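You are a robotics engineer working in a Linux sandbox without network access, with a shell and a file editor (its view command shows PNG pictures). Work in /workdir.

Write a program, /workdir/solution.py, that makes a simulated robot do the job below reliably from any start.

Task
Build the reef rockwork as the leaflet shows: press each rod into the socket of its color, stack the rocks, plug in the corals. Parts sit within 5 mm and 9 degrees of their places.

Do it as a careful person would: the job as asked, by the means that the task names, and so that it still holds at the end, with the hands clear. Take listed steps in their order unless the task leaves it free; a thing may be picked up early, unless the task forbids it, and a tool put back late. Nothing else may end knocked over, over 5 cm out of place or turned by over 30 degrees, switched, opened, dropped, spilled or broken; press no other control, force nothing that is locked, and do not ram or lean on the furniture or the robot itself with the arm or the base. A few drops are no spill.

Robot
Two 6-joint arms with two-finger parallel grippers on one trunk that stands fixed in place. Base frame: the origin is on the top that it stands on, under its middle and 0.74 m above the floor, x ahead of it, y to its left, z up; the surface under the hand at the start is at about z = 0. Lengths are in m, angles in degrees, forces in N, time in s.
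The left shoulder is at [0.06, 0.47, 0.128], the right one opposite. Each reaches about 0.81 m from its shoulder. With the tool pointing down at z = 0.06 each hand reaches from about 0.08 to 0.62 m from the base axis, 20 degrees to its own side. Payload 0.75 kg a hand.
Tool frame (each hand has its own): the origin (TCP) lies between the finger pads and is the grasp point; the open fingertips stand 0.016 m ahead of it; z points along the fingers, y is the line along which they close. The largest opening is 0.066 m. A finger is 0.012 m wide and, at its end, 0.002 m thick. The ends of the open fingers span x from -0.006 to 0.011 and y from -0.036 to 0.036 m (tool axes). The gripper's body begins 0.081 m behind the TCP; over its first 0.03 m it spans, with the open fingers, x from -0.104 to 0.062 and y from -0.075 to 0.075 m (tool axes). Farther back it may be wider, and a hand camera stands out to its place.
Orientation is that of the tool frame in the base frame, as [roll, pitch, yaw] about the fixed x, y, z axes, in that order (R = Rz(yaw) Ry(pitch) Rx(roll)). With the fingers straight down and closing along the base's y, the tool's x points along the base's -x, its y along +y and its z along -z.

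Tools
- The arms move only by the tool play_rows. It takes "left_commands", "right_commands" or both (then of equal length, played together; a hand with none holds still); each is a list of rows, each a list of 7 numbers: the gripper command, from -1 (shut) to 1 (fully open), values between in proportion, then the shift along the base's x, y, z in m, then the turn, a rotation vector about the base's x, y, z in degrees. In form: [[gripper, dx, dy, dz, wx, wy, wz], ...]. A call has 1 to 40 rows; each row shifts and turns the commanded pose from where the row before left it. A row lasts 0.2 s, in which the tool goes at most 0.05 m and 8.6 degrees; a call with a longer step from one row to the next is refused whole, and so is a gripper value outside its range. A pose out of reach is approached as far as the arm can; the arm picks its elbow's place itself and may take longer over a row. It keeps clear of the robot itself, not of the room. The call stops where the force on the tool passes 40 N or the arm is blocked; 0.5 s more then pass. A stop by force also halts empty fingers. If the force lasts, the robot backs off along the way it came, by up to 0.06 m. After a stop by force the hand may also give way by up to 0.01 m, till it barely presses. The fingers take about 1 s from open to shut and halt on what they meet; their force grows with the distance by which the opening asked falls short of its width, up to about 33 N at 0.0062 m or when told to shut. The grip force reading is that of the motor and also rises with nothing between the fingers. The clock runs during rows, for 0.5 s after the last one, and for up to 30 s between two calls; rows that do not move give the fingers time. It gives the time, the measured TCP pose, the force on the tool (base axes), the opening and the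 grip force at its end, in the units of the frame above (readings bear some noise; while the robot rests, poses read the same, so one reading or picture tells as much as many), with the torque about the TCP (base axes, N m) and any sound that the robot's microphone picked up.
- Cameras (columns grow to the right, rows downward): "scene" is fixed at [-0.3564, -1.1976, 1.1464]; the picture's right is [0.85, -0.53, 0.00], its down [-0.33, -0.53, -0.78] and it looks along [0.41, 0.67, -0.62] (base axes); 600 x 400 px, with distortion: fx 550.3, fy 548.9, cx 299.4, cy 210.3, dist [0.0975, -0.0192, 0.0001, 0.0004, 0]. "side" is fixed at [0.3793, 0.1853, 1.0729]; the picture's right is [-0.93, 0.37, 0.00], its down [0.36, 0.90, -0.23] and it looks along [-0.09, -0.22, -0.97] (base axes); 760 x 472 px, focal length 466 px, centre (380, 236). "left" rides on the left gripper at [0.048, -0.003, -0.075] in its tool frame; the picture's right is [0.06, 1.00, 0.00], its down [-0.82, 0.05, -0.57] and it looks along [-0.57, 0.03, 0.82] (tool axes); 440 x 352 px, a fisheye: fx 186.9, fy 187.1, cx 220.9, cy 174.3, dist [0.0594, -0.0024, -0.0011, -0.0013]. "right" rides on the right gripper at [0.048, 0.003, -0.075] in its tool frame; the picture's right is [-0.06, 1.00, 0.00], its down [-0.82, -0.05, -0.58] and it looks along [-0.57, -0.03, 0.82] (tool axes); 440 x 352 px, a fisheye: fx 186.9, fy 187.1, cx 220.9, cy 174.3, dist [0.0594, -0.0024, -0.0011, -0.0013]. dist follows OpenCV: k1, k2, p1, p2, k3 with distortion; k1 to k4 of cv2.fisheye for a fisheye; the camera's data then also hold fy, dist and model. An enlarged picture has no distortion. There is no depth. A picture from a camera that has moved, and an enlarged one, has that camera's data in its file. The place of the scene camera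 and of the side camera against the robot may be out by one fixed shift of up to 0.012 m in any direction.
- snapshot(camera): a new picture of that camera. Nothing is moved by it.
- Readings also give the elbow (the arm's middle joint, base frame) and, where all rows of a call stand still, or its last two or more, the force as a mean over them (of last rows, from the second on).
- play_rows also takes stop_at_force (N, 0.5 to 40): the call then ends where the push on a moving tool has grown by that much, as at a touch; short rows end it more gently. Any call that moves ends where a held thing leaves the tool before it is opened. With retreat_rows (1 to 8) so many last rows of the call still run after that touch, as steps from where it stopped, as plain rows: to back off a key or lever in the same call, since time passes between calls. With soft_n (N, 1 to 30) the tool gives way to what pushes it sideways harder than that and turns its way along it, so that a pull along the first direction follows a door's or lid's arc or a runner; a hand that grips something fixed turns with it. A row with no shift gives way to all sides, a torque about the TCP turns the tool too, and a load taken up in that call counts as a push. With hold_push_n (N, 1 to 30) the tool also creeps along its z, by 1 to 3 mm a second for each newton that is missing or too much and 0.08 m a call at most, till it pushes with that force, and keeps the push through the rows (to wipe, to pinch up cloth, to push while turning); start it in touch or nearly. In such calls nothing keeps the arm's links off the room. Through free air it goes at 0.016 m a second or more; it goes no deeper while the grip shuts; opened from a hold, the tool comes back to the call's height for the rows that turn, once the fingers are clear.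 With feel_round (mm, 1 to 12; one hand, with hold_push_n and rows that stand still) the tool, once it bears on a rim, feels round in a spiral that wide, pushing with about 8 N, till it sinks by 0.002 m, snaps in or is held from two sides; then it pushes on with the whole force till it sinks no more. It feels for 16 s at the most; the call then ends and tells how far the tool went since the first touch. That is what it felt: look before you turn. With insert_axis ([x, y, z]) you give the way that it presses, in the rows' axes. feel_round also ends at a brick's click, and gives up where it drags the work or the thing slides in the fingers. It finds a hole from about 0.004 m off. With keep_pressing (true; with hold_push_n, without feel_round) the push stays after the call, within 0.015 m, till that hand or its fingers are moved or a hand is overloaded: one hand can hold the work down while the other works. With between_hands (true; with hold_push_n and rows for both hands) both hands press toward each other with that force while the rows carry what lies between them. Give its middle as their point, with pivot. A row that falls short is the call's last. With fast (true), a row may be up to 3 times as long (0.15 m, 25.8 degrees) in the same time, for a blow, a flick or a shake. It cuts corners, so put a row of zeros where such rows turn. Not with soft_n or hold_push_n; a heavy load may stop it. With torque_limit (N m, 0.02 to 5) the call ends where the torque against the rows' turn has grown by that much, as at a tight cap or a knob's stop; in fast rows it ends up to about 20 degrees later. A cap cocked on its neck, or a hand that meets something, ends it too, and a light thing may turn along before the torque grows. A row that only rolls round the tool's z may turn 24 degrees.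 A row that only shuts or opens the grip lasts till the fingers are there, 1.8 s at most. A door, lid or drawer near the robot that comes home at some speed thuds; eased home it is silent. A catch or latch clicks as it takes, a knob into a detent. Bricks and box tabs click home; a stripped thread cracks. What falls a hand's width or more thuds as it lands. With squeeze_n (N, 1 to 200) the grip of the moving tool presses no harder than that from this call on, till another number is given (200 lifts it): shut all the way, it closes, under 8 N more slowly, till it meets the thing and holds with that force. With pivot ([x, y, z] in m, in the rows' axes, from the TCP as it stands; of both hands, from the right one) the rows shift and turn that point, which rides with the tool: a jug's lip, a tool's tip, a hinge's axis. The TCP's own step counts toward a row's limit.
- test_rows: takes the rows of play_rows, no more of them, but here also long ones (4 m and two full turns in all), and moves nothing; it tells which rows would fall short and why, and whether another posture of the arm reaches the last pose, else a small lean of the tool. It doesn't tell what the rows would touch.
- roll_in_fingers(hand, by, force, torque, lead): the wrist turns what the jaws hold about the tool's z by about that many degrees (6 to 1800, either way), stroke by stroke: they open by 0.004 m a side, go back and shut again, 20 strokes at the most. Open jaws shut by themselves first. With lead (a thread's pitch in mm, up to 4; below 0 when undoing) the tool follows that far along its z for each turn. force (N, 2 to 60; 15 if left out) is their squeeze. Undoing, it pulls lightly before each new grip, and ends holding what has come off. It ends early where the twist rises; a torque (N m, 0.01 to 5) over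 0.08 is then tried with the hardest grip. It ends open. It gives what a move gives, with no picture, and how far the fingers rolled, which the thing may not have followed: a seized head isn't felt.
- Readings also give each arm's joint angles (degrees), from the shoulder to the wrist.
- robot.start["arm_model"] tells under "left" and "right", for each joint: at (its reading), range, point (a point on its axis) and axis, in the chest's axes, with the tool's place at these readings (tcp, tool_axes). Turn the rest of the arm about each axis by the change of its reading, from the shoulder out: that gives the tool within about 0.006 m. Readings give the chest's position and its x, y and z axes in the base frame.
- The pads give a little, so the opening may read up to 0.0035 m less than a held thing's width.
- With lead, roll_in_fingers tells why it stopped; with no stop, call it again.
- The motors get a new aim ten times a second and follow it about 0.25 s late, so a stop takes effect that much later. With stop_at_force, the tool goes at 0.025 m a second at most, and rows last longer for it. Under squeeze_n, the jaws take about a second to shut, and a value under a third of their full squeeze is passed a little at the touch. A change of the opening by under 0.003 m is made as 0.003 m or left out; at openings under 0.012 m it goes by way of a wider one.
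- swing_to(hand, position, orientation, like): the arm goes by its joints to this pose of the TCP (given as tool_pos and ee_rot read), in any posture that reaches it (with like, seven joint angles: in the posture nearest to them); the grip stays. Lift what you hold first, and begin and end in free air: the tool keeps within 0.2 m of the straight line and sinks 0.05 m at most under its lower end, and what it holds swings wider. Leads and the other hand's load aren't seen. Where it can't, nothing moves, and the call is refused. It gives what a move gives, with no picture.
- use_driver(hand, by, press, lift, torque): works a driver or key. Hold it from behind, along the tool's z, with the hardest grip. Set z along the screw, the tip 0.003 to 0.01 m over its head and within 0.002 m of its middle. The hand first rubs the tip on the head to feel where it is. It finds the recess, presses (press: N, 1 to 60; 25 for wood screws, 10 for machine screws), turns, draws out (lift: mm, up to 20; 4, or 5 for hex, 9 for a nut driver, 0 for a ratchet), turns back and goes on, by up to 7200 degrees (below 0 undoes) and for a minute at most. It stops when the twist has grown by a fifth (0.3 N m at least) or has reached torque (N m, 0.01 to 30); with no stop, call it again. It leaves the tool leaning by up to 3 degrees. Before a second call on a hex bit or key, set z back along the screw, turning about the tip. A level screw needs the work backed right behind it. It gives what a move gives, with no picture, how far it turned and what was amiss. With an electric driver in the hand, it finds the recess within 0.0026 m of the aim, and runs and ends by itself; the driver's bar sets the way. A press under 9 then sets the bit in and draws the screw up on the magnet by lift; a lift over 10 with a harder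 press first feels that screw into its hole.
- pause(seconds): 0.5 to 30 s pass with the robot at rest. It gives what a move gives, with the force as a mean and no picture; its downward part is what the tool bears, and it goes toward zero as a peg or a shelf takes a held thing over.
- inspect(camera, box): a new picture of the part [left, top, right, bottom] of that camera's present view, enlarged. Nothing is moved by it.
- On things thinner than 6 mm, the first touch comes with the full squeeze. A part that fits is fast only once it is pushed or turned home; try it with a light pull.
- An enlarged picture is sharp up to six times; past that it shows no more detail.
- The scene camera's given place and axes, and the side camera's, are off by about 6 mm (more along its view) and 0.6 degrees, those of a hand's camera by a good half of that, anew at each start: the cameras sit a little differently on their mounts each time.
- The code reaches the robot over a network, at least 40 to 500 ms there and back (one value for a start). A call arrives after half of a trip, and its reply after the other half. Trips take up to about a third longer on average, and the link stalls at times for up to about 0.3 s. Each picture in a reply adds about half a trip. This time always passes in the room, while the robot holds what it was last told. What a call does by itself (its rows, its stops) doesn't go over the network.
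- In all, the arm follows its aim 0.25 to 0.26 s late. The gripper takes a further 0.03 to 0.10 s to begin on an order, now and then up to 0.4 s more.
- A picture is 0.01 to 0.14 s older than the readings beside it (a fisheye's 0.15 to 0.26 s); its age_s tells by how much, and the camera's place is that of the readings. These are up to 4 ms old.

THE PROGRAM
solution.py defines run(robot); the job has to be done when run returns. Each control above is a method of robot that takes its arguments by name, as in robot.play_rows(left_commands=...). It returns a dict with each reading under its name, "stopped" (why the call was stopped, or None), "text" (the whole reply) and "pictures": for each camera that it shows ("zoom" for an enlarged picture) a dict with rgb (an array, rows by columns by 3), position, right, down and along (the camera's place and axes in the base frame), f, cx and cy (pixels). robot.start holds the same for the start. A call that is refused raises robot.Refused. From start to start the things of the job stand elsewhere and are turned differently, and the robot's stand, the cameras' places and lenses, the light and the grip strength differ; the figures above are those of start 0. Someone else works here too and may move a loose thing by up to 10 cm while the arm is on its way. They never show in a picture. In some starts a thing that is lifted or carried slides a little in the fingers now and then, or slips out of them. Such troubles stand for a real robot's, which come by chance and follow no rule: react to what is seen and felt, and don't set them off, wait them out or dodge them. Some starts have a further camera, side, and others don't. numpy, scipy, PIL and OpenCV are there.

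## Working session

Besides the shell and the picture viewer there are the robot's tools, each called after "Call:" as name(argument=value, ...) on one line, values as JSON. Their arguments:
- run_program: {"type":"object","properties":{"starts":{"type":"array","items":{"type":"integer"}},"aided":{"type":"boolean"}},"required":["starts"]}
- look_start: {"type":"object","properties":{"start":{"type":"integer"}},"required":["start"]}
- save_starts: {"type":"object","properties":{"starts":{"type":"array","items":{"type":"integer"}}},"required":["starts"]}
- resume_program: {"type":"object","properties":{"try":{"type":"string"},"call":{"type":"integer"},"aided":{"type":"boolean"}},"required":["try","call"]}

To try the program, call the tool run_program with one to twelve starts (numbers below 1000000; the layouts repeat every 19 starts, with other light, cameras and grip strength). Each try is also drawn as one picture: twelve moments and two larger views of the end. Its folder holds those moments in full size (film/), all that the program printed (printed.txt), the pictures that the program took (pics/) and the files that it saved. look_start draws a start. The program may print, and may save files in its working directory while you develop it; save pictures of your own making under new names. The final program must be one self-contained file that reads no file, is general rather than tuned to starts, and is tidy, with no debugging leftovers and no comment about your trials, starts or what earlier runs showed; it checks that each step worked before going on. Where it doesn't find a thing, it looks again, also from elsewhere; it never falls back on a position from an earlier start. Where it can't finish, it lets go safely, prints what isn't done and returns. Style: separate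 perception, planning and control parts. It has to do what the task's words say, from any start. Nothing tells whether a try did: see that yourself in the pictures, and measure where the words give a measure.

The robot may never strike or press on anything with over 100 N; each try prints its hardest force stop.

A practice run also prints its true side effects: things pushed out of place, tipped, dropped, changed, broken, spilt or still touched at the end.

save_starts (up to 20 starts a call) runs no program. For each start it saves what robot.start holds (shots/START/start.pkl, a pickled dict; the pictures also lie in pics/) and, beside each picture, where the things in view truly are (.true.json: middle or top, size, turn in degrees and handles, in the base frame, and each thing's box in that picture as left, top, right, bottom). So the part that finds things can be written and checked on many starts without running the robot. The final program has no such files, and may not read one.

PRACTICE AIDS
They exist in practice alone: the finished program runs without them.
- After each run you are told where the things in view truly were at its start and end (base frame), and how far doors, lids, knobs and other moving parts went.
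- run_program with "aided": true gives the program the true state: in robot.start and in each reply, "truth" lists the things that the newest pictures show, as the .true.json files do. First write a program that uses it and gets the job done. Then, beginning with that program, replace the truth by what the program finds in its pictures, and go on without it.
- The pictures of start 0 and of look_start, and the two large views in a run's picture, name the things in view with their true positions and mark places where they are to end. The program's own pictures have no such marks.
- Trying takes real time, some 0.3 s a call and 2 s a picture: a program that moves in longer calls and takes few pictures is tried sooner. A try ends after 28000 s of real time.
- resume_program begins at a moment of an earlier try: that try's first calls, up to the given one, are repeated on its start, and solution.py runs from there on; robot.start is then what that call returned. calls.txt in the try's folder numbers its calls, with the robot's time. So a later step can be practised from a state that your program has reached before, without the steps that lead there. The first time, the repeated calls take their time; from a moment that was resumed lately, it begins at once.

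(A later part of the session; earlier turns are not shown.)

```bash
cd /workdir && cat dev/src/28_parts.py
```

```text
# =============================================================================
# The things of the job. A thing's frame lies in the middle of its underside.
# =============================================================================

class Thing:
    """Something that stands on the table; its frame is None until it has been found."""
    placed = False

    def __init__(self, name, colour, size):
        self.name, self.colour, self.size = name, colour, np.array(size)
        self.frame = None
        self.cloud = box_corners(self.size * (-0.5, -0.5, 0.0), self.size * (0.5, 0.5, 1.0))
        self.shape = [Block(pose(UP * self.height / 2), self.size / 2)]

    @property
    def height(self):
        return self.size[2]

    @property
    def middle(self):
        return apply(self.frame, UP * self.height / 2)

    def patches(self):
        """The convex pieces by whose colours it is recognised."""
        return [(self.cloud, self.colour)]

    def contours(self, frame, eye):
        return [Contour(*hull_contour(apply(frame, self.cloud), eye, 0.004), coloured(self.colour), 0.0005)]

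    def blocks(self, frame=None):
        frame = self.frame if frame is None else frame
        return [Block(frame @ block.frame, block.half, block.radius) for block in self.shape]

    def lookalikes(self, frame):
        """Frames in which it would look much the same."""
        return []

    def postures(self):
        """The frames in which it can lie at the origin of a level top."""
        return self.turned(np.eye(3), np.pi)

    def turned(self, rotation, span=2 * np.pi):
        cloud = self.cloud @ rotation.T
        middle = np.r_[(rotation @ UP)[:2] * self.height / 2, cloud[:, 2].min()]
        step = min(rad(15), 0.012 / norm((cloud - middle)[:, :2]).max())
        return [flat_pose(0.0, 0.0, yaw) @ pose(-middle, rotation) for yaw in np.arange(0.0, span, step)]


class Plate(Thing):
    """The base plate; it is recognised together with the parts that have been put on it."""

    def __init__(self, parts):
        super().__init__("plate", "plate", PLATE_SIZE)
        self.parts = parts

    def built(self, frame):
        return [(part, frame @ inverse(self.frame) @ part.frame) for part in self.parts if part.placed]

    def patches(self):
        rings = [(socket + lathe((RING_RADIUS, -0.001), (RING_RADIUS, 0.001)), colour) for socket, colour in zip(SOCKETS, SOCKET_X)]
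        rocks = [(apply(frame, part.cloud), part.colour) for part, frame in self.built(pose()) if isinstance(part, Rock)]
        return super().patches() + rings + rocks

    def contours(self, frame, eye):
        built = self.built(frame)
        own = super().contours(frame, eye) + [ring_contour(frame, socket, colour, eye) for socket, colour in zip(SOCKETS, SOCKET_X)]
        contours = []
        for thing, found in [(self, own)] + [(part, part.contours(place, eye)) for part, place in built]:
            hiding = [block for part, place in built if part is not thing for block in part.blocks(place)]
            hiding += self.blocks(shifted(frame, -0.001 * UP)) if thing is not self else []
            contours += [contour.past(hiding, eye) for contour in found]
        return contours

    def postures(self):
        if self.frame is None:
            return self.turned(np.eye(3))
        return [flat_pose(0.0, 0.0, heading_of(self.frame[:3, 0]) + rad(turned)) for turned in range(-40, 41, 4)]


class Holder(Thing):
    """A wooden slab with three collars."""

    def __init__(self):
        super().__init__("holder", "wood", HOLDER_SIZE)
        self.shape += [Block(pose((x, 0.0, COLLAR_TOP / 2)), (0.003, 0.003, COLLAR_TOP / 2 - 0.009), 0.009) for x in COLLAR_X]


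class Leaflet(Thing):
    """A card folded like a tent, with its ridge along x."""

    def __init__(self):
        super().__init__("leaflet", "white", LEAFLET_SIZE)
        self.footprint = self.cloud * (1.0, 1.0, 0.02)
        self.cloud[self.cloud[:, 2] > 0, 1] *= 0.02
        width, depth, height = self.size
        self.shape = [Block(pose((0.0, side * depth / 4, height / 2), about(0, side * np.arctan2(depth / 2, height))),
                            (width / 2, 0.002, np.hypot(depth / 2, height) / 2), 0.005) for side in (-1, 1)]

    def patches(self):
        return [(self.footprint, self.colour)]


class Part(Thing):
    """A part of the rockwork; `seat` is its place in the plate's frame."""
    supports = ()  # the things that it goes into or onto
    depth = 0.0    # how far it slides into or onto them
    lead_in = 0.005  # over this much of that way it may still sit on a rim
    seating_force = 30.0
    opening, grip = FULL_GAP, (0.0, FULL_GAP)  # the fingers' gap to come near it, and when they hold it

    def __init__(self, name, colour, size, sockets, level):
        super().__init__(name, colour, size)
        self.sockets = sockets
        self.seat = pose((np.mean([SOCKET_X[socket] for socket in sockets]), 0.0, level))

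    def equivalents(self, frame):
        """Frames in which the part looks and serves the same."""
        return frame[None]

    def steady_postures(self):
        """The postures in which it is best put down."""
        return pose()[None]


class RoundPart(Part):
    """A part whose turn about its own axis does not matter."""

    def equivalents(self, frame):
        if tilt_of(frame) < rad(15):
            return frame @ pose(rotation=about(2, rad(np.arange(0, 360, 15))))
        level = unit(np.cross(UP, frame[:3, 2]))
        frame = pose(frame[:3, 3], np.c_[np.cross(level, frame[:3, 2]), level, frame[:3, 2]])
        return frame @ pose(rotation=about(2, np.array([0.0, np.pi])))


class Rod(RoundPart):
    opening, grip = 0.036, (0.004, 0.014)

    def __init__(self, colour, length):
        super().__init__(colour + " rod", colour, (2 * ROD_RADIUS, 2 * ROD_RADIUS, length), [colour],
                         PLATE_SIZE[2] - SOCKET_DEPTH)
        self.cloud = lathe((ROD_RADIUS - 0.0015, 0.0), (ROD_RADIUS, 0.002),
                           (ROD_RADIUS, length - 0.002), (ROD_RADIUS - 0.0015, length))
        self.spheres = np.array([(0.0, 0.0, z, ROD_RADIUS) for z in np.linspace(ROD_RADIUS, length, 10)])
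        self.shape = [Block(pose(UP * length / 2), (0.0, 0.0, length / 2 - 0.003), ROD_RADIUS)]

    def contours(self, frame, eye):
        return [Contour(*hull_contour(apply(frame, self.cloud), eye, 0.0015), coloured(self.colour), 0.00025)]

    def postures(self):
        return [pose(), *self.steady_postures()]

    def steady_postures(self):
        return np.array(self.turned(about(1, np.pi / 2), np.pi))

    def equivalents(self, frame):
        frames = super().equivalents(frame)
        if tilt_of(frame) < rad(15):
            return frames
        return np.vstack([frames, frames @ pose(UP * self.height, about(0, np.pi))])


class Coral(RoundPart):
    """A stem, a disc and a crown, whose outline is given as pairs of radius and height."""
    opening, grip, lead_in = 0.046, (0.017, 0.03), 0.0017

    def __init__(self, name, colour, crown, socket, rock_top):
        super().__init__(name, colour, (2 * DISC_RADIUS, 2 * DISC_RADIUS, crown[-1][1]), [socket], rock_top - DISC_BOTTOM)
        self.stem = lathe((ROD_RADIUS - 0.0015, 0.0), (ROD_RADIUS, 0.003), (ROD_RADIUS, DISC_BOTTOM))
        self.disc = lathe((DISC_RADIUS - 0.001, DISC_BOTTOM), (DISC_RADIUS, DISC_BOTTOM + 0.001),
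                          (DISC_RADIUS, DISC_TOP - 0.001), (DISC_RADIUS - 0.001, DISC_TOP))
        self.crown = lathe(*crown, count=16)
        self.cloud = np.vstack([self.stem, self.disc, self.crown])
        self.spheres = np.array([(0.0, 0.0, 0.005, 0.005), (0.0, 0.0, 0.022, 0.013), (0.0, 0.0, self.height - 0.012, 0.013)])
        middle = (DISC_BOTTOM + self.height) / 2
        self.shape = [Block(pose(UP * DISC_BOTTOM / 2), (0.0, 0.0, DISC_BOTTOM / 2 - 0.004), ROD_RADIUS),
                      Block(pose(UP * middle), (0.005, 0.005, middle - DISC_BOTTOM - 0.008), 0.008)]

    def patches(self):
        return [(self.crown, self.colour), (self.disc, "plug")]

    def contours(self, frame, eye):
        pieces = [apply(frame, piece) for piece in (self.stem, self.disc, self.crown)]
        looks = ((coloured("plug"), 0.00025, 0.001), (coloured("plug", self.colour), 0.00025, 0.001),
                 (coloured(self.colour), 0.002, 0.004))
        contours = []
        for piece, (inside, spread, spacing) in zip(pieces, looks):
            points, normals = hull_contour(piece, eye, spacing)
            free = ~np.any([covered(points + 0.0007 * normals, other, eye) for other in pieces if other is not piece], axis=0)
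            contours.append(Contour(points[free], normals[free], inside, spread))
        return contours

    def postures(self):
        return [pose()] + self.turned(about(1, rad(95))) + self.turned(about(1, rad(55)))


class Rock(Part):
    opening, grip, seating_force = FULL_GAP, (0.018, 0.063), 5.0

    def __init__(self, name, colour, size, sockets, level):
        super().__init__(name, colour, size, sockets, level)
        self.holes = np.array([(SOCKET_X[socket] - self.seat[0, 3], 0.0, self.height) for socket in sockets])
        table = np.frombuffer(bytes.fromhex(ROCK_OUTLINES[name]), np.uint8).reshape(len(ROCK_LEVELS), -1) / 200
        rings = CubicSpline(np.linspace(0, 1, table.shape[1] + 1), np.c_[table, table[:, 0]], axis=1,
                            bc_type="periodic")(np.arange(256) / 256)
        levels = np.linspace(0.0, 1.0, 21)
        radii = np.array([np.interp(levels, ROCK_LEVELS, column) for column in rings.T]).T
        surface = (radii[..., None] * circle(0.5, count=256) + levels[:, None, None] * UP) * self.size
        self.surface, self.cloud = surface.reshape(-1, 3), surface[::4, ::8].reshape(-1, 3)
        radius = min(self.size[1:]) / 2
        self.spheres = np.array([(x, y, self.height / 2, radius)
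                                 for x in np.linspace(-1, 1, 7) * (self.size[0] / 2 - radius)
                                 for y in np.array([-1, 1]) * (self.size[1] / 2 - radius)])
        self.shape = [Block(pose(UP * self.height / 2), self.size / 2 - 0.014, 0.014)]

    def contours(self, frame, eye):
        frame = frame @ pose(-ROCK_BEVEL * UP)
        surface = apply(frame, self.surface)
        contours = [Contour(*loop_contour(surface[outermost(surface, eye, 110)], eye), coloured(self.colour), 0.0004)]
        facing = unit(eye - frame[:3, 3]) @ frame[:3, 2]
        for hole in self.holes if abs(facing) > 0.6 else ():
            contours.append(Contour(*rim_contour(frame, hole * (1, 1, facing > 0), HOLE_RADIUS, eye), dark, 0.0004, 0.004))
        return contours

    def lookalikes(self, frame):
        middle = UP * self.height / 2
        return [frame @ pose(middle, about(axis, np.pi)) @ pose(-middle) for axis in range(3)]

    def postures(self):
        return [frame for roll in (0, 90, 180, 270) for frame in self.turned(about(0, rad(roll)))]

    def steady_postures(self):
        return np.array(self.turned(np.eye(3)))


def leaflet_parts():
    """The parts in the leaflet's order, each with the height at which it comes to sit."""
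    top = dict.fromkeys(SOCKET_X, PLATE_SIZE[2])
    parts = [Rod("orange", 0.1), Rod("yellow", 0.068), Rod("green", 0.082)]
    for name, colour, size, sockets in (
            ("white rock", "white", (0.089, 0.058, 0.042), ["orange"]),
            ("beige rock", "beige", (0.076, 0.056, 0.042), ["yellow"]),
            ("purple rock", "purple", (0.075, 0.053, 0.05), ["green"]),
            ("long arch rock", "white", (0.168, 0.05, 0.03), ["orange", "yellow"]),
            ("pink rock", "pink", (0.067, 0.048, 0.032), ["orange"]),
            ("grey rock", "grey", (0.06, 0.049, 0.036), ["green"])):
        parts.append(Rock(name, colour, size, sockets, top[sockets[0]]))
        top.update({socket: top[socket] + size[2] for socket in sockets})
    for name, colour, crown, socket in (
            ("teal staghorn coral", "teal", ((0.005, DISC_TOP), (0.011, 0.042), (0.004, 0.055)), "orange"),
            ("orange polyp coral", "orange", ((0.0105, DISC_TOP), (0.0125, 0.033), (0.008, 0.038)), "yellow"),
            ("green brain coral", "green",
             ((0.0128, DISC_TOP), (0.013, 0.028), (0.0112, 0.035), (0.007, 0.0408), (0.002, 0.043)), "green")):
        parts.append(Coral(name, colour, crown, socket, top[socket]))
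    return parts


class Scene:
    """What is known about where everything is."""

    def __init__(self):
        self.parts = leaflet_parts()
        self.plate, self.holders, self.leaflet = Plate(self.parts), [Holder(), Holder()], Leaflet()
        rods, rocks = {}, {}
        for part in self.parts:
            if isinstance(part, Rod):
                part.supports, part.depth, rods[part.colour] = [self.plate], SOCKET_DEPTH, part
            elif isinstance(part, Rock):
                part.supports = [rods[socket] for socket in part.sockets]
                part.depth = max(rod.seat[2, 3] + rod.height for rod in part.supports) - part.seat[2, 3]
                rocks.update(dict.fromkeys(part.sockets, part))
            else:
                part.supports, part.depth = [rocks[part.sockets[0]]], DISC_BOTTOM

    @property
    def things(self):
        """Everything, the larger things before the smaller ones of like colours."""
        return [self.plate, self.leaflet, *self.holders, *sorted(self.parts, key=lambda part: -part.size.max())]

    def known(self, without=()):
        return [thing for thing in self.things if thing.frame is not None and thing not in without]

    def blocks(self, without=()):
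        return [block for thing in self.known(without) for block in thing.blocks()]

    def hiding(self, thing):
        """The blocks that may hide a thing."""
        return self.blocks([thing, *(part for part in self.parts if part.placed and thing is self.plate)])

    def ground(self, points):
        """The height of what a part would stand on at these points."""
        heights = np.zeros(points.shape[:-1])
        for thing in [self.plate, *self.holders]:
            if thing.frame is not None:
                inside = np.all(np.abs(apply(inverse(thing.frame), points)[..., :2]) < thing.size[:2] / 2, axis=-1)
                heights[inside] = thing.height
        return heights

    def resting(self, thing):
        """A thing's frame, set level on its ground if it stands about upright."""
        x, y, z = thing.frame[:3, 3]
        ground = self.ground(thing.frame[None, :3, 3])[0] if isinstance(thing, Part) else 0.0
        if isinstance(thing, Part) and (thing.placed or tilt_of(thing.frame) > rad(8) or abs(z - ground) > 0.008):
            return thing.frame
        return flat_pose(x, y, heading_of(thing.frame[:3, 0]), ground)

    def entries(self, part):
        """The mouths of the holes, or the tops of the rods, at which a part goes in or on."""
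        if isinstance(part, Rock):
            return np.array([apply(rod.frame, UP * rod.height) for rod in part.supports])
        support, nominal = part.supports[0], part.seat[:3, 3] + UP * part.depth
        return apply(support.frame, [nominal - (support.seat[:3, 3] if support is not self.plate else 0.0)])

    def goal(self, part):
        """Where a part is to end, going by where its supports are."""
        return flat_pose(*self.entries(part).mean(axis=0)[:2], heading_of(self.plate.frame[:3, 0]), part.seat[2, 3])

    def ready(self, thing):
        """Whether it is a part whose supports are in place."""
        return isinstance(thing, Part) and all(support is self.plate or support.placed for support in thing.supports)

    def top(self):
        """The height of what has been built."""
        return max([self.plate.height] + [part.frame[2, 3] + part.height for part in self.parts if part.placed])

    def offset(self, part):
        """How far a part is from its goal: sideways, upward, and by what angle."""
        goal = self.goal(part)
        frame = nearest(part.equivalents(part.frame), goal)
        step = difference(goal, frame)
        return norm(step[:2]), step[2], tilt_of(frame) if isinstance(part, RoundPart) else norm(step[3:])

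    def engaged(self, part):
        """Whether a part has entered its hole or been threaded on its rods."""
        sideways, upward, _ = self.offset(part)
        return sideways < 0.006 and -0.006 < upward < part.depth - 0.003 and tilt_of(part.frame) < rad(15)

    def seated(self, part):
        sideways, upward, angle = self.offset(part)
        return sideways < 0.0045 and -0.004 < upward < (0.003 if isinstance(part, Rock) else 0.002) and angle < rad(5)

    def move(self, thing, frame):
        """Takes a new pose of a thing; the plate carries what has been built."""
        for part in self.parts:
            if thing is self.plate and part.placed:
                part.frame = frame @ inverse(thing.frame) @ part.frame
        thing.frame = frame
```

```bash
cd /workdir && cat dev/src/47_track.py dev/src/45_search.py dev/src/10_kit.py | cut -c1-200
```

```text
# =============================================================================
# Perception: keeping the scene up to date
# =============================================================================

MOVED_BY = 0.13  # how far a loose thing may have been moved


def convincing(fit):
    return fit is not None and fit.count > 20 and fit.agreement > 0.45


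def outline_points(thing):
    """The corners of the box round a thing."""
    return apply(thing.frame, box_corners(thing.size * (-0.45, -0.45, 0.05), thing.size * (0.45, 0.45, 1.0)))


def track(thing, views, scene, least_seen=0.0):
    """Fits a known thing anew, or finds where it has been moved; tells whether the views show it."""
    fit = fit_thing(thing, views, scene, scene.resting(thing))
    if fit.seen < least_seen:
        return False
    fit = right_way_round(thing, views, scene, fit)
    if fit.agreement < 0.65:
        moved = locate(thing, views, scene, area_round(thing, MOVED_BY))
        fit = moved if convincing(moved) and moved.agreement > fit.agreement + 0.1 else fit
    if convincing(fit):
        scene.move(thing, fit.frame)
    return convincing(fit)


def track_neighbours(part, views, scene):
    plate = scene.plate.frame
    for thing in scene.known([scene.leaflet, part]):
        if not thing.placed and min(block.distance(part.middle) for block in thing.blocks()) < 0.12:
            track(thing, views, scene, least_seen=0.55)
    if norm(difference(plate, scene.plate.frame)[:2]) < 0.006:  # it was measured better before
        scene.move(scene.plate, plate)


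def fit_close(part, view, scene, guess):
    """Refines the pose of a part that is about to be grasped."""
    lean = 0.03 if tilt_of(guess) > rad(10) else 0.012
    return fit_pose(part.contours, [view], guess, (0.004, 0.004, 0.002, lean, lean, 0.05), (0.006, 0.003, 0.002, 0.0015),
                    pivot=apply(guess, UP * part.height / 2), blocks=scene.hiding(part))


def fit_held(part, view, held):
    """Fits a part that was taken at `held` in the tool frame; also tells whether it has slid from there."""
    def attempt(step, spreads, reaches):
        return fit_pose(part.contours, [view], view.tool @ nudged(held, step, PAD), spreads, reaches,
                        axes=view.tool[:3, :3], pivot=apply(view.tool, PAD))

    firm = attempt(np.zeros(6), (0.0012, 0.0015, 0.0012, 0.02, 0.02, 0.02), (0.004, 0.002, 0.0015))
    pitches = (0.0,) if firm.agreement > 0.7 else (0.0, -0.25, 0.25, -0.5, 0.5)
    loose = min((attempt(np.r_[0, 0, 0, 0, pitch, 0], (0.006, 0.002, 0.006, 0.04, 0.2, 0.04), (0.01, 0.005, 0.002, 0.0015))
                 for pitch in pitches), key=lambda fit: fit.misfit)
    slid = loose.misfit < 0.8 * firm.misfit - 0.00003
    return (loose if slid else firm), slid


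def fit_plate(point, views, scene):
    """Refines the pose of the plate, with what it carries, from views of the place round a point."""
    plate = scene.plate
    fit = fit_pose(plate.contours, views, plate.frame, (0.004, 0.004, 0.0, 0.0, 0.0, 0.012), pivot=point, blocks=scene.hiding(plate))
    if convincing(fit):
        scene.move(plate, fit.frame)
    return fit


def fit_built(part, views, scene, guess, play=0.003):
    """Fits a part that is in or on its supports, or nearly."""
    spreads = (play, play, play, 8 * play, 8 * play, 30 * play)
    hiding = scene.blocks([part, *(support for support in part.supports if isinstance(support, Rod))])
    return fit_pose(part.contours, views, guess, spreads, (2 * play, 0.003, 0.002, 0.0015), blocks=hiding)


def fit_supports(part, views, scene):
    """Refines the poses of what a part goes into or onto; tells whether the views show it."""
    fit_plate(scene.entries(part).mean(axis=0), views, scene)
    if isinstance(part, Rod):
        return convincing(fit_pose(ring_contours(part.colour), views, pose(scene.entries(part)[0]), np.full(6, 0.0005), (0.0015,)))
    fits = [fit_built(support, views, scene, support.frame, 0.0015) for support in part.supports]
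    if isinstance(part, Coral) and convincing(fits[0]):
        part.supports[0].frame = fits[0].frame
    return all(convincing(fit) and norm(difference(fit.frame, support.frame)[:2]) < 0.003
               for fit, support in zip(fits, part.supports))
# =============================================================================
# Perception: searching the table for a thing
# =============================================================================

TABLE_AREA = ((-0.12, -0.72), (0.82, 0.72))


def area_round(thing, margin):
    half = thing.size.max() / 2 + margin
    return thing.middle[:2] - half, thing.middle[:2] + half


def section(cloud, height):
    """Points that span the level cut through a convex body."""
    low, high = cloud[cloud[:, 2] <= height, None], cloud[None, cloud[:, 2] > height]
    return (low + (high - low) * (height - low[..., 2:]) / (high - low)[..., 2:]).reshape(-1, 3)[:, :2]


def contrast_kernel(points, cell):
    """Takes the mean within the points' hull less the mean of a band round it."""
    half = int((np.abs(points).max() + 0.014) / cell) + 1
    inner = np.zeros((2 * half + 1, 2 * half + 1), np.uint8)
    cv2.fillConvexPoly(inner, cv2.convexHull(((points[:, ::-1] / cell + half) * 16).astype(np.int32)), 1, shift=4)
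    away = cv2.distanceTransform(1 - inner, cv2.DIST_L2, 5) * cell
    band = (away > 0.003) & (away < 0.013)
    return (inner / inner.sum() - band / band.sum()).astype(np.float32)


class Search:
    """Lays several views onto level planes over an area, and finds where they agree on a thing."""

    def __init__(self, thing, views, scene, area=TABLE_AREA):
        self.thing, self.views, self.layers, self.likes = thing, views, {}, {}
        self.cell = 0.004 if np.ptp(area, axis=0).max() > 0.3 else 0.002
        axes = [np.arange(low, high, self.cell) for low, high in zip(*area)]
        self.grid = np.stack(np.meshgrid(*axes, [0.0], indexing="ij"), axis=-1)[:, :, 0]
        if isinstance(thing, Part):
            self.grid[..., 2] = scene.ground(self.grid)
        self.unexplained = [self._unexplained(view, scene.known([thing])) for view in views]

    def _unexplained(self, view, others):
        """Mask of the pixels that show neither the robot nor a known thing that might be mistaken."""
        clouds = [block.corners() for block in view.screens]
        clouds += [apply(other.frame, other.cloud) for other in others if isinstance(other, Leaflet)]
        clouds += [apply(other.frame, cloud) for other in others for cloud, colour in other.patches()
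                   if np.abs(np.subtract(TONES[colour], TONES[self.thing.colour])[:2]).max() < 0.2]
        return view.clear * (1 - cv2.dilate(view.silhouette(clouds), None, iterations=2))

    def _layer(self, colour, height):
        """How much the plane at this height shows the colour, on average over the views."""
        if colour not in self.likes:
            self.likes[colour] = [likeness(view.tones, colour) * mask for view, mask in zip(self.views, self.unexplained)]
        if (colour, height) not in self.layers:
            points, total, weights = self.grid + height * UP, 0.1 * 0.15, 0.15
            for view, like, mask in zip(self.views, self.likes[colour], self.unexplained):
                pixels, steepness = view.project(points), np.maximum(unit(view.eye - points)[..., 2], 0.0) ** 2
                total, weights = total + steepness * view.sample(like, pixels), weights + steepness * view.sample(mask, pixels)
            self.layers[colour, height] = (total / weights).astype(np.float32)
        return self.layers[colour, height]

    def _scores(self, posture):
        total, weights = 0.0, 0.0
        for cloud, colour in self.thing.patches():
            cloud = apply(posture, cloud)
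            low, span = cloud[:, 2].min(), np.ptp(cloud[:, 2])
            shares = (0.5,) if span < 0.012 else (0.25, 0.9) if span < 0.06 else (0.35, 0.65, 0.95)
            weight = (1.0 if colour == self.thing.colour else 0.35) / len(shares)
            for height in low + span * np.array(shares):
                layer = self._layer(colour, round(height, 3))
                total += weight * cv2.filter2D(layer, -1, contrast_kernel(section(cloud, height), self.cell),
                                               borderType=cv2.BORDER_REPLICATE)
                weights += weight
        return total / weights

    def proposals(self, postures, places, turns):
        """Scores and frames: the best few places, each with its best few distinct postures."""
        scores = np.array([self._scores(posture) for posture in postures])
        rim = int(self.thing.size[:2].min() / 2 / self.cell) + 1
        scores[:, :rim] = scores[:, -rim:] = scores[:, :, :rim] = scores[:, :, -rim:] = -1.0
        found, least = [], max(0.7 * scores.max(), 0.12)
        for _ in range(places):
            peak = self.grid[np.unravel_index(np.argmax(scores.max(axis=0)), scores.shape[1:])]
            near, here = norm(self.grid - peak) < 0.03, []
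            local = scores[:, near]
            for index in np.argsort(-local.max(axis=1)):
                frame = shifted(postures[index], self.grid[near][np.argmax(local[index])])
                if local[index].max() > least and len(here) < turns and all(
                        norm(difference(frame, other)[3:]) > rad(25) for _, other in here):
                    here.append((local[index].max(), frame))
            found += here
            scores[:, near] = -1.0
        return found


def fit_thing(thing, views, scene, guess):
    """Fits a thing that rests near the guessed pose, in the few views that show it best."""
    points = apply(guess, thing.cloud)
    middle = points.mean(axis=0)
    worth = [(view.shows(view.project(points[None])).mean() + 0.01) * unit(view.eye - middle)[2] / view.grain(middle) for view in views]
    views = [views[index] for index in np.argsort(worth)[::-1][:4]]
    lean = 0.15 if tilt_of(guess) > rad(10) else 0.04 if isinstance(thing, Rod) else 0.012
    spreads = (0.01, 0.01, 0.0, 0.0, 0.0, 0.1) if thing is scene.plate else (0.01, 0.01, 0.003, lean, lean, 0.3)
    spreads = (0.01, 0.01, 0.001, 0.0, 0.0, 0.3) if isinstance(thing, Holder) else spreads
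    return fit_pose(thing.contours, views, guess, spreads, pivot=middle, blocks=scene.hiding(thing))


def right_way_round(thing, views, scene, fit):
    """The best of a fit and the fits of the thing turned round or over."""
    if fit.agreement > 0.9 or fit.agreement < 0.25:
        return fit
    fits = [fit] + [fit_thing(thing, views, scene, frame) for frame in thing.lookalikes(fit.frame)]
    return max(fits, key=lambda each: each.agreement + 0.04 * (each is fit) + 0.04 * each.frame[2, 2])


def locate(thing, views, scene, area=TABLE_AREA, places=3, turns=2):
    """The best fit of the thing within an area, or None if nothing there looks like it."""
    best, result = 0.0, None
    for score, frame in Search(thing, views, scene, area).proposals(thing.postures(), places, turns):
        fit = fit_thing(thing, views, scene, frame)
        if fit.agreement * (score + 0.5) > best:
            best, result = fit.agreement * (score + 0.5), fit
    return result and right_way_round(thing, views, scene, result)
# =============================================================================
# The kit and the gripper (lengths in m)
# =============================================================================

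FULL_GAP = 0.066
PLATE_SIZE = (0.31, 0.12, 0.018)
HOLDER_SIZE = (0.17, 0.06, 0.01)
COLLAR_X, COLLAR_TOP = (-0.055, 0.0, 0.055), 0.028
LEAFLET_SIZE = (0.42, 0.193, 0.265)
SOCKET_X = {"orange": -0.095, "yellow": 0.015, "green": 0.105}
SOCKETS = np.array([(x, 0.0, PLATE_SIZE[2]) for x in SOCKET_X.values()])
SOCKET_DEPTH = 0.012
RING_RADIUS = 0.0131
ROD_RADIUS = 0.005
HOLE_RADIUS = 0.0063
ROCK_BEVEL = 0.0015  # a rock's edges show this much lower than its faces
DISC_RADIUS, DISC_BOTTOM, DISC_TOP = 0.0131, 0.015, 0.0235

# Colours as log(red / green), log(blue / green) and log brightness over that of the table.
TONES = {
    "table": (-0.196, -0.124, 0.0), "wood": (0.11, -0.21, 0.4), "plug": (0.04, -0.03, 0.3),
    "plate": (-0.02, 0.02, -0.2), "white": (0.0, -0.04, 0.6), "beige": (0.12, -0.29, 0.25),
    "purple": (0.27, 0.46, -0.1), "pink": (0.34, 0.13, 0.25), "grey": (-0.04, 0.05, -0.05),
    "orange": (0.68, -0.72, -0.05), "yellow": (0.12, -1.0, 0.0), "green": (-0.66, -0.75, -0.2),
    "teal": (-0.95, -0.03, -0.35)}

# Each rock's outline at six levels: 32 radii round it, in 1/200 of its half size (hexadecimal).
ROCK_LEVELS = (0.0, 0.14, 0.36, 0.62, 0.85, 1.0)
ROCK_OUTLINES = {
    "white rock":
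        "97918d88827b77787d7f8083888f9695989995938e8f97979692959d9d9a9797"
        "a8a7a6a4a4a49c989997979ba1a7adb2b1ada6a6a7abb0acaba2abb4adaba5a5"
        "b9c5c5cfcbc5b2b3b2b1b9bbc6c6cbc8bebeb6b3b9bdbbb8b6b2b5c0c5c9bdb3"
        "cbcfcbc2bdb4b3c2c3bdc2c4cacdcbc9c1beb9bbc1cecfc0c4cdc7c3d1d2c9ca"
        "c9c4c0c4b8abacb5bfbdb2b4bcbcbebabcc0bfb6bdc4c5c1c3cac6b6b5b8c8c9"
        "b9b7b6b4a99aa3a5a1a4a4a6a8a6a3a7adacaba9a9adadadaeb2b6aca2a7afb4",
    "beige rock":
        "919090908584827f817c797f898d909391909394979a9a98928d8e8c888a8c90"
        "aeb1bac1b2a29a9a9a9496a4a9b0b6b4b1aeaeb2b5b5b0afaea3a6b4b3aeacad"
        "b9c3c9cbc8b3a7b3afacb2b6bbc5c5c1bab6b5bbbfbfb9b8b8bbbdc5c7ccc6ba"
        "cccdcdc2bfb1b7c0c1c0bbc1c7cdc4c5c2c0c3cfced0cfc6cad1d0c9c9d2d0cf"
        "cecccdc1aea9acb2bcb9b1b6babcbec2c3c2c2bec4cac9c2c8cbcbbeb7b7c3ca"
        "b7b9b8aea29da19fa0a2a4a5a8a9a9a7b1afb0aeb2b1b1afaeb1b2aba5a4acaf",
    "purple rock":
        "9592949b9d9a97918d8d8d8a8b8b8b8a898e8b8485888b99a6a6a1a0a09f9c98"
        "b6b4b3b7bcbbbdb7b8c0b5aaa59fa9a8a8ababa19fa7a7bcc0bdbfc0c0c6c2b9"
        "c3b8b4bbc3cad9d3d0cac1b5b5b7b9c5c7bfc0c0c0c2b7bbc3bebac0cccfcac9"
        "b7b9c0bbbbbdbebfbfc3bbb7b5b9bec6cdcec2c3cecbc3bfc1c2c3c0b9b6b6b5"
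        "b7bac2bebcb3b2b4bcb5aeaaaba9abb8b8b9b5b1b5c1c9c1c0c3c5bfb9b3a8b0"
        "989f9f9f9d9d9f9ba09fa2989a9c979d99949da0a1a7a9adadada8a8a8a29a94",
    "long arch rock":
        "b0b0b3b5af9d87726b7078818893a0abb3b2ab926e503f3c43546b7e8b98a4ad"
        "babac2c8cac1a683788a9eafb7b8bbbbbbb8bab1977a655e637b9aaeb7babdbf"
        "c8c8ccd8e8efca9d8ba7d6eeefdad2ccc8c7ccd8d7bda18d89a7d5ecf0d9d2cc"
        "c2c9c6d3e7e9cca386a6d6eff2dbc7bebec8c6d2eaeacea587a6d2f2f2dbc7c4"
        "bfbac3cde2d9b18d788eb7f0f3dccec3c1bcc7d0ddd3b48e7a8eb8f1f4dccdc4"
        "bdbec4cdd5bc9069535f91cde7d5c9c1bdbec5cdd8c2916b586394d1e8d4c9c1",
    "pink rock":
        "84828484807e858b8889929b988f91949594959896918f918f9099a29a8c8485"
        "a39e9b999c9ea8b2aaadbbb9aca2a1aaaeafb7bab6b8acaeaeb0bdc2bbaca4a9"
        "b4b9afa6a7acbcc8cfcccdc8bab2b4b5bac9cecac8ccc8c6bcc6cfcec9c5c0bb"
        "c9c4b7aeb0b5c3caced1d1d0c3b1b2b0bdc8c6c1bec5c3c5b9bfc6c7c3c0c7cd"
        "c4bbb6b1b1b4b8bdbdc1bebdada8afb3b1b8bcb5b7b8b4b2afb2bdc1b9bbc8cc"
        "afadaba9aaaba59fa5aca1a89f9e9c9a9aa0a7a7a89fa1aaaaa9acadb0b1b0af",
    "grey rock":
        "8e878688898e97958f8a8783888c8a8b8b8c8881828886828792999c9d9c9993"
        "a7a6a9a8adbabdbebabbb4abafacadb1b3b2b6b1ada7a8a5abb4b7b3b4bab6ad"
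        "b2b0aeb3bac5d0cdd1c9b8b0b0b1bac2ccc8c8beb9b5b6b6b8c3c6c0bdc5c0b6"
        "b6bbb0afbbc6ccc8c4b6aaabb4c5c3c0c4bfbec0c1c4c0bbbcbdbbbbb0aab1b2"
        "c2c6b8aeb5bfc2b3a79e9daeb2bfbbbcc7c0babec2c7c7c3c4c0b5bcc3bbb2bc"
        "b3b0a79da5a6a6a1999d939f9e9fa0acb0b4aeacb0b8b9b5b5b3afb0b2a79faf"}
```

```bash
cd /workdir && cat dev/watch.py dev/run_watch.py dev/build.py dev/tplan.py dev/keepout.py
```

```text
"""Dev wrapper: runs sol.run with logging (truth only for the log)."""
import sys,pickle,traceback,copy,os; sys.path.insert(0,'/workdir/dev')
import sol
from sol import *
np.set_printoptions(suppress=True,linewidth=200,precision=1)
LOG={'views':[],'fits':[],'states':[],'calls':[]}
R=[None]; T0=time.time(); OUT=[None]
NAME={'plate':'rock base plate'}
class Spy:
    def __init__(s,r): s.r=r; s.start=r.start; s.Refused=r.Refused; s.truth={t['name']:t for t in r.start.get('truth',[]) or []}; s.n=0; s.t=0; s.fresh=set()
    def __getattr__(s,k):
        f=getattr(s.r,k)
        def g(**kw):
            o=f(**kw); s.n+=1; s.t=o.get('time_s',s.t)
            if k=='play_rows':
                LOG['calls'].append((s.n,kw,{x:y for x,y in o.items() if x not in ('pictures','truth')}))
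                extra=[l for l in o['text'].split('\n') if l.strip() and not l.startswith(('left','right','chest','time_s','stops so far'))]
                if extra or o['stopped']: say('!!',o['stopped'],str(extra)[:260])
            for t in o.get('truth',[]) or []:
                old=s.truth.get(t['name'])
                if old and t['name'] not in s.fresh and norm(np.subtract(old['centre'],t['centre']))>.012 and not any(a.load is not None and a.load.name==t['name'] for a in (B[0].crew.arms.values() if B[0] else ())):
                    say('** moved',t['name'],old['centre'],old['yaw'],old['tilt'],'->',t['centre'],t['yaw'],t['tilt'])
                s.truth[t['name']]=t
            return o
        return g
B=[None]
def say(*a):
    if OUT[0] is None: OUT[0]=open('trace.txt','w')
    print('%4d %4.0f'%(R[0].n if R[0] else 0,R[0].t if R[0] else 0),*a,file=OUT[0],flush=True)
def err(thing,frame):
    t=R[0].truth.get(NAME.get(thing.name,thing.name)) if R[0] else None
    if t is None: return ''
    e=(apply(frame,UP*thing.height/2)-t['centre'])*1e3
    return 'err %s tilt %.0f/%.0f'%(e,np.degrees(tilt_of(frame)),t['tilt'])+('' if isinstance(thing,RoundPart) else ' yaw %.0f'%np.degrees(wrap(heading_of(frame[:3,0])-rad(t['yaw']))))
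def fs(fit): return 'None' if fit is None else 'a%.2f s%.2f n%d'%(fit.agreement,fit.seen,getattr(fit,'count',0))
def ids(views): return [getattr(v,'id',-1) for v in views]
def wrap_fn(owner,name,after):
    f=getattr(owner,name)
    def g(*a,**k):
        t=time.process_time(); r=f(*a,**k); after(r,time.process_time()-t,*a,**k); return r
    setattr(owner,name,g)
def frames(sc): return [(None if t.frame is None else t.frame.copy(),t.placed) for t in sc.things]
def rec(kind,thing,views,fit,guess=None):
    LOG['fits'].append(dict(kind=kind,name=thing.name,views=ids(views),fit=fit,guess=guess,scene=frames(B[0].scene),truth=dict(R[0].truth),n=R[0].n))
def on_view(v,dt,crew,arm,*a,**k):
    v.id=len(LOG['views']); c=copy.copy(v); c.rgb=cv2.imencode('.jpg',v.rgb,[1,97,cv2.IMWRITE_JPEG_SAMPLING_FACTOR,cv2.IMWRITE_JPEG_SAMPLING_FACTOR_444])[1]; c.n=R[0].n; c.truth=dict(R[0].truth); LOG['views'].append(c)
DEPTH=[0]
def install_hooks():
    wrap_fn(Crew,'look',on_view); wrap_fn(Crew,'look_at_load',on_view)
    def f(r,dt,thing,views,scene,area=None,*a,**k):
        rec('locate',thing,views,r); say('locate',thing.name,fs(r),err(thing,r.frame) if r else '','%.0fs'%dt, ids(views) if len(views)<4 else '')
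    wrap_fn(sol,'locate',f)
    ft=sol.fit_thing
    def fit_thing(thing,views,scene,guess,*a,**k):
        r=ft(thing,views,scene,guess,*a,**k)
        if sys._getframe(1).f_code.co_name=='track': rec('track',thing,views,r,guess); say(' track',thing.name,fs(r),'d',difference(guess,r.frame)[:3]*1e3,err(thing,r.frame),ids(views))
        return r
    sol.fit_thing=fit_thing
    def f(r,dt,part,views,scene,guess,*a): rec('built',part,views,r,guess); say(' built',part.name,fs(r),'d',difference(guess,r.frame)[:3]*1e3,err(part,r.frame),ids(views))
    wrap_fn(sol,'fit_built',f)
    def f(r,dt,part,view,scene,guess): rec('close',part,[view],r,guess); say(' close',fs(r),'d',difference(guess,r.frame)[:3]*1e3,err(part,r.frame),view.id)
    wrap_fn(sol,'fit_close',f)
    def f(r,dt,part,view,held):
        r,slid=r
        if slid: say(' SLID')
        rec('held',part,[view],r,held); h=inverse(view.tool)@r.frame; d=difference(held,h)
        say(' held',fs(r),'gap %.1f'%(view.gap*1e3),'d',d[:3]*1e3,np.degrees(d[3:]),err(part,r.frame),view.id)
    wrap_fn(sol,'fit_held',f)
    def f(r,dt,point,views,scene): rec('plate',scene.plate,views,r); say(' plate',fs(r),err(scene.plate,r.frame),ids(views))
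    wrap_fn(sol,'fit_plate',f)
    def f(r,dt,part,views,scene): r or say(' supports FAIL')
    wrap_fn(sol,'fit_supports',f)
    def f(r,dt,*a): say('calibrate',np.percentile(r[1],[50,85,100]).round(2).tolist(),len(r[1]),err(B[0].scene.plate,r[0]),*[np.round(m.errors/ERROR_SPREADS,1) for m in a[0]])
    wrap_fn(sol,'calibrate',f)
    def f(c,dt,pl,part,*a):
        say(' carry',None if c is None else '%s pitch %.0f roll %.0f %s'%(c.side,-np.degrees(np.arctan2(c.grasp[2,0],-c.grasp[2,2])),np.degrees(np.arcsin(c.grasp[2,1])),'' if c.final else 'STOP %s'%(c.target[:2,3]*1e3)),'%.0fs'%dt)
    wrap_fn(Planner,'carry',f)
    P=[]
    def f(r,dt,arm,target,point,force): P.append((force,apply(arm.tool,point),arm.reply[arm.side+'_ft_force'][2]))
    wrap_fn(Arm,'push',f)
    bd=Arm.bear_down
    def bear_down(arm,target,point,*a,**k):
        P.clear(); g=apply(target,point); e0=(apply(arm.tool,point)-g)*1e3
        try: r=bd(arm,target,point,*a,**k)
        finally: say(' down',e0,' '.join('%d:%.0f'%(f,m)+'(%.1f %.1f %.1f)'%tuple((p-g)*1e3) for f,p,m in P))
        return r
    Arm.bear_down=bear_down
    def f(r,dt,arm,target,point=np.zeros(3),**k): say(' settle',(apply(arm.tool,point)-apply(target,point))*1e3)
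    wrap_fn(Arm,'settle',f)
    def f(r,dt,self,arm,part):
        o=self.scene.offset(part); say(' check',r,'%.1f %.1f %.1f'%(o[0]*1e3,o[1]*1e3,np.degrees(o[2])),'TRUE',true_off(part))
    wrap_fn(Builder,'check',f)
    plan=Builder.advance
    def plan2(self,part):
        say('==',part.name,'real %.0f'%(time.time()-T0)); LOG['states'].append((R[0].n,part.name,snapshot(self))); return plan(self,part)
    Builder.advance=plan2
    init=Builder.__init__
    def init2(self,robot): init(self,robot); B[0]=self
    Builder.__init__=init2
    def pr(*a): say('PRINT',*a); print(R[0].n,*a)
    sol.print=pr
def snapshot(b):
    arms=list(b.crew.arms.values()); r=b.robot; b.robot=None; fl=b.failures; b.failures=None; b.crew.__dict__.pop('prepare',None)
    for a in arms: a.robot=None; a.reply={k:v for k,v in a.reply.items() if k not in ('pictures','truth')}
    s=pickle.dumps(b); b.robot=r; b.failures=fl
    for a in arms: a.robot=r
    return s
def true_off(part):
    T=R[0].truth
    if part.name not in T or 'rock base plate' not in T: return ''
    p,t=T['rock base plate'],T[part.name]; P=flat_pose(*p['centre'][:2],rad(p['yaw']))
    e=(apply(inverse(P@part.seat),np.array(t['centre']))-UP*part.height/2)*1e3
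    return '%s t%d'%(e,t['tilt'])+(' y%d'%np.degrees(wrap(rad(t['yaw']-p['yaw']))) if isinstance(part,Rock) else '')
def dump():
    for v in LOG['views']:
        for k in ('tones','clear'): v.__dict__.pop(k,None)
    pickle.dump(LOG,open('log.pkl','wb'))
def watched(robot,body=None):
    R[0]=Spy(robot); install_hooks()
    try: (body or sol.run)(R[0])
    except Exception: say(traceback.format_exc()); print(traceback.format_exc()[-900:])
    if B[0] and R[0].truth:
        for p in B[0].scene.parts: say('END',p.name,true_off(p))
    print('calls',R[0].n,'real %.0f cpu %.0f'%(time.time()-T0,time.process_time())); dump()
def resumed(robot,folder,n):
    L=pickle.load(open(f'/workdir/runs/{folder}/log.pkl','rb')); n0,name,s=[x for x in L['states'] if x[0]==n][0]
    def body(r):
        b=pickle.loads(s); b.robot=r; r.n=n0; B[0]=b
        for a in b.crew.arms.values(): a.robot=r
        names=[p.name for p in b.scene.parts]
        b.failures=(Trouble,r.Refused); b.undone=b.scene.parts[names.index(name):]; b.crew.prepare=lambda: None
        sol.Builder=lambda robot: b
        sol.run(r)
    watched(robot,body)
# ---- offline helpers
def load(folder):
    L=pickle.load(open(f'/workdir/runs/{folder}/log.pkl','rb'))
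    for m in {id(v.model):v.model for v in L['views']}.values():
        if not hasattr(m,'given'):
            m.given=Kinematics.__new__(Kinematics); m.given.__dict__.update({k:getattr(m,k) for k in ('shoulder','upper','fore','hand','stops','low','high')}); m.errors=np.r_[m.errors,np.zeros(5)]
    class V:
        def __getitem__(s,i):
            if isinstance(i,(list,tuple)): return [s[k] for k in i]
            v=copy.copy(L['views'][i]); v.rgb=cv2.imdecode(v.rgb,1); return v
    L['V']=V(); return L
def scene_of(rec):
    sc=Scene()
    for t,(f,p) in zip(sc.things,rec['scene']): t.frame,t.placed=f,p
    return sc,[t for t in sc.things if t.name==rec['name']][0]
def overlay(view,contours,im=None,col=(255,0,0)):
    im=view.rgb.copy() if im is None else im
    for c in contours:
        if len(c.points):
            for p in view.project(c.points): cv2.circle(im,tuple(int(x) for x in np.clip((p-.5)*16,-3e4,3e4)),10 if view.lens.fisheye else 20,col,-1,cv2.LINE_AA,4)
    return im
import sys; sys.path.insert(0,'/workdir/dev')
import watch
def run(robot): watch.watched(robot)
import glob,sys
src='\n\n'.join(open(f).read() for f in sorted(glob.glob('/workdir/dev/src/*.py')))
open('/workdir/dev/sol.py','w').write(src)
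if len(sys.argv)>1: open('/workdir/solution.py','w').write(src)
from harness import *
import time,json,glob
def layout(n):
    s=pickle.load(open(f'/workdir/shots/{n}/start.pkl','rb')); T={}
    for f in glob.glob(f'/workdir/shots/{n}/pics/*.true.json'):
        j=json.load(open(f)); T.update({t['name']:t for t in (j if isinstance(j,list) else j['things'])})
    sc=Scene()
    for p in sc.parts:
        t=T[p.name]; p.frame=truth_frame(t)
        if t['tilt']>5:
            R=about(2,rad(t['yaw']+(0 if n else 0)))@about(1,rad(t['tilt'])); p.frame=pose(np.array(t['centre'])-R@UP*p.height/2,R)
    for h,k in zip(sc.holders+[sc.plate,sc.leaflet],('rod holder','frag holder','rock base plate','leaflet')):
        if k in T: h.frame=truth_frame(T[k])
    return s,sc
if __name__=='__main__':
  for n in map(int,sys.argv[1:]):
    s,sc=layout(n); P=Planner(sc,[ArmModel(s,k) for k in ('left','right')],lambda *a:True); out=[]; t0=time.time()
    for p in sc.parts:
        o=p.name[:3]
        for k in range(3):
            c=P.carry(p)
            if c is None: o+='!!NONE'; break
            pitch=np.degrees(np.arctan2(c.grasp[2,0],-c.grasp[2,2])); roll=np.degrees(np.arcsin(c.grasp[2,1]))
            cl=[P.space(c.side,p,[p]).clearance(P.models[c.side].solve(c.source@c.grasp))[0]]
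            own=P.space(c.side,p).own_clearance(P.models[c.side].solve(c.source@c.grasp))[0]; pitch=-pitch
            o+=('{%.0f}'%(own*1e3) if own<.008 else '')+':%s%d%s'%(c.side[0].upper(),round(pitch),'r' if abs(roll)>1 else '')+('(%.0f)'%(cl[0]*1e3) if cl[0]<.005 else ''); p.frame=c.target
            if c.final: break
            o+='[%.2f,%.2f]'%tuple(c.target[:2,3])
        p.frame=sc.goal(p); p.placed=True; out.append(o)
    print(n,round(time.time()-t0),' '.join(out),flush=True)
import sys,re; sys.path.insert(0,'/workdir/dev')
from watch import *
st=pickle.load(open('/workdir/shots/19/start.pkl','rb'))
M={s:ArmModel(st,s) for s in ('left','right')}
out=pickle.load(open('/workdir/runs/026_start19/probe.pkl','rb'))
B=[];FREE=[]
for s,qs,t,g in out:
    m=re.search(r"\(row (\d+): the arm would meet the robot's body; short by ([\d.]+) m and ([\d.]+)",t)
    if m and int(m.group(1))>11:
        k=int(m.group(1))-1; a,b=M[s].forward(qs[k-1]),M[s].forward(qs[k]); T=shifted(b,unit(a[:3,3]-b[:3,3])*(float(m.group(2))*.5+.0018))
        B.append((s,T,g))
    elif 'every row' in t: FREE.append((s,M[s].forward(qs[-1]),g))
def local(B):
    # tool poses in the arm's own base frame (the left arm is the right one turned round)
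    return np.array([(pose(rotation=about(2,0))@shifted(T,-M[s].shoulder*(1,1,0))) for s,T,g in B]),np.array([M[s].outward for s,T,g in B]),np.array([g for s,T,g in B])
T,O,G=local(B)
if __name__=='__main__':
    print(len(B),len(FREE))
    im=np.full((900,1350,3),255,np.uint8)
    for k,(z,) in enumerate([(0.0,),(-.04,),(-.08,)]):
      for row,side in enumerate((-1,1)):
        ox,oy=150+450*k,225+450*row
        for t in T[O==side]:
            p=apply(t,np.array([0,0,z])); c=np.clip(p[2]/.15,0,1)
            cv2.circle(im,(int(ox+p[0]*1000),int(oy-p[1]*1000)),2,tuple(int(x) for x in cv2.applyColorMap(np.uint8([[c*255]]),cv2.COLORMAP_JET)[0,0]),-1)
        for R in (100,150,200): cv2.circle(im,(ox,oy),R,(200,200,200),1)
    cv2.imwrite('/tmp/a.png',im)
```

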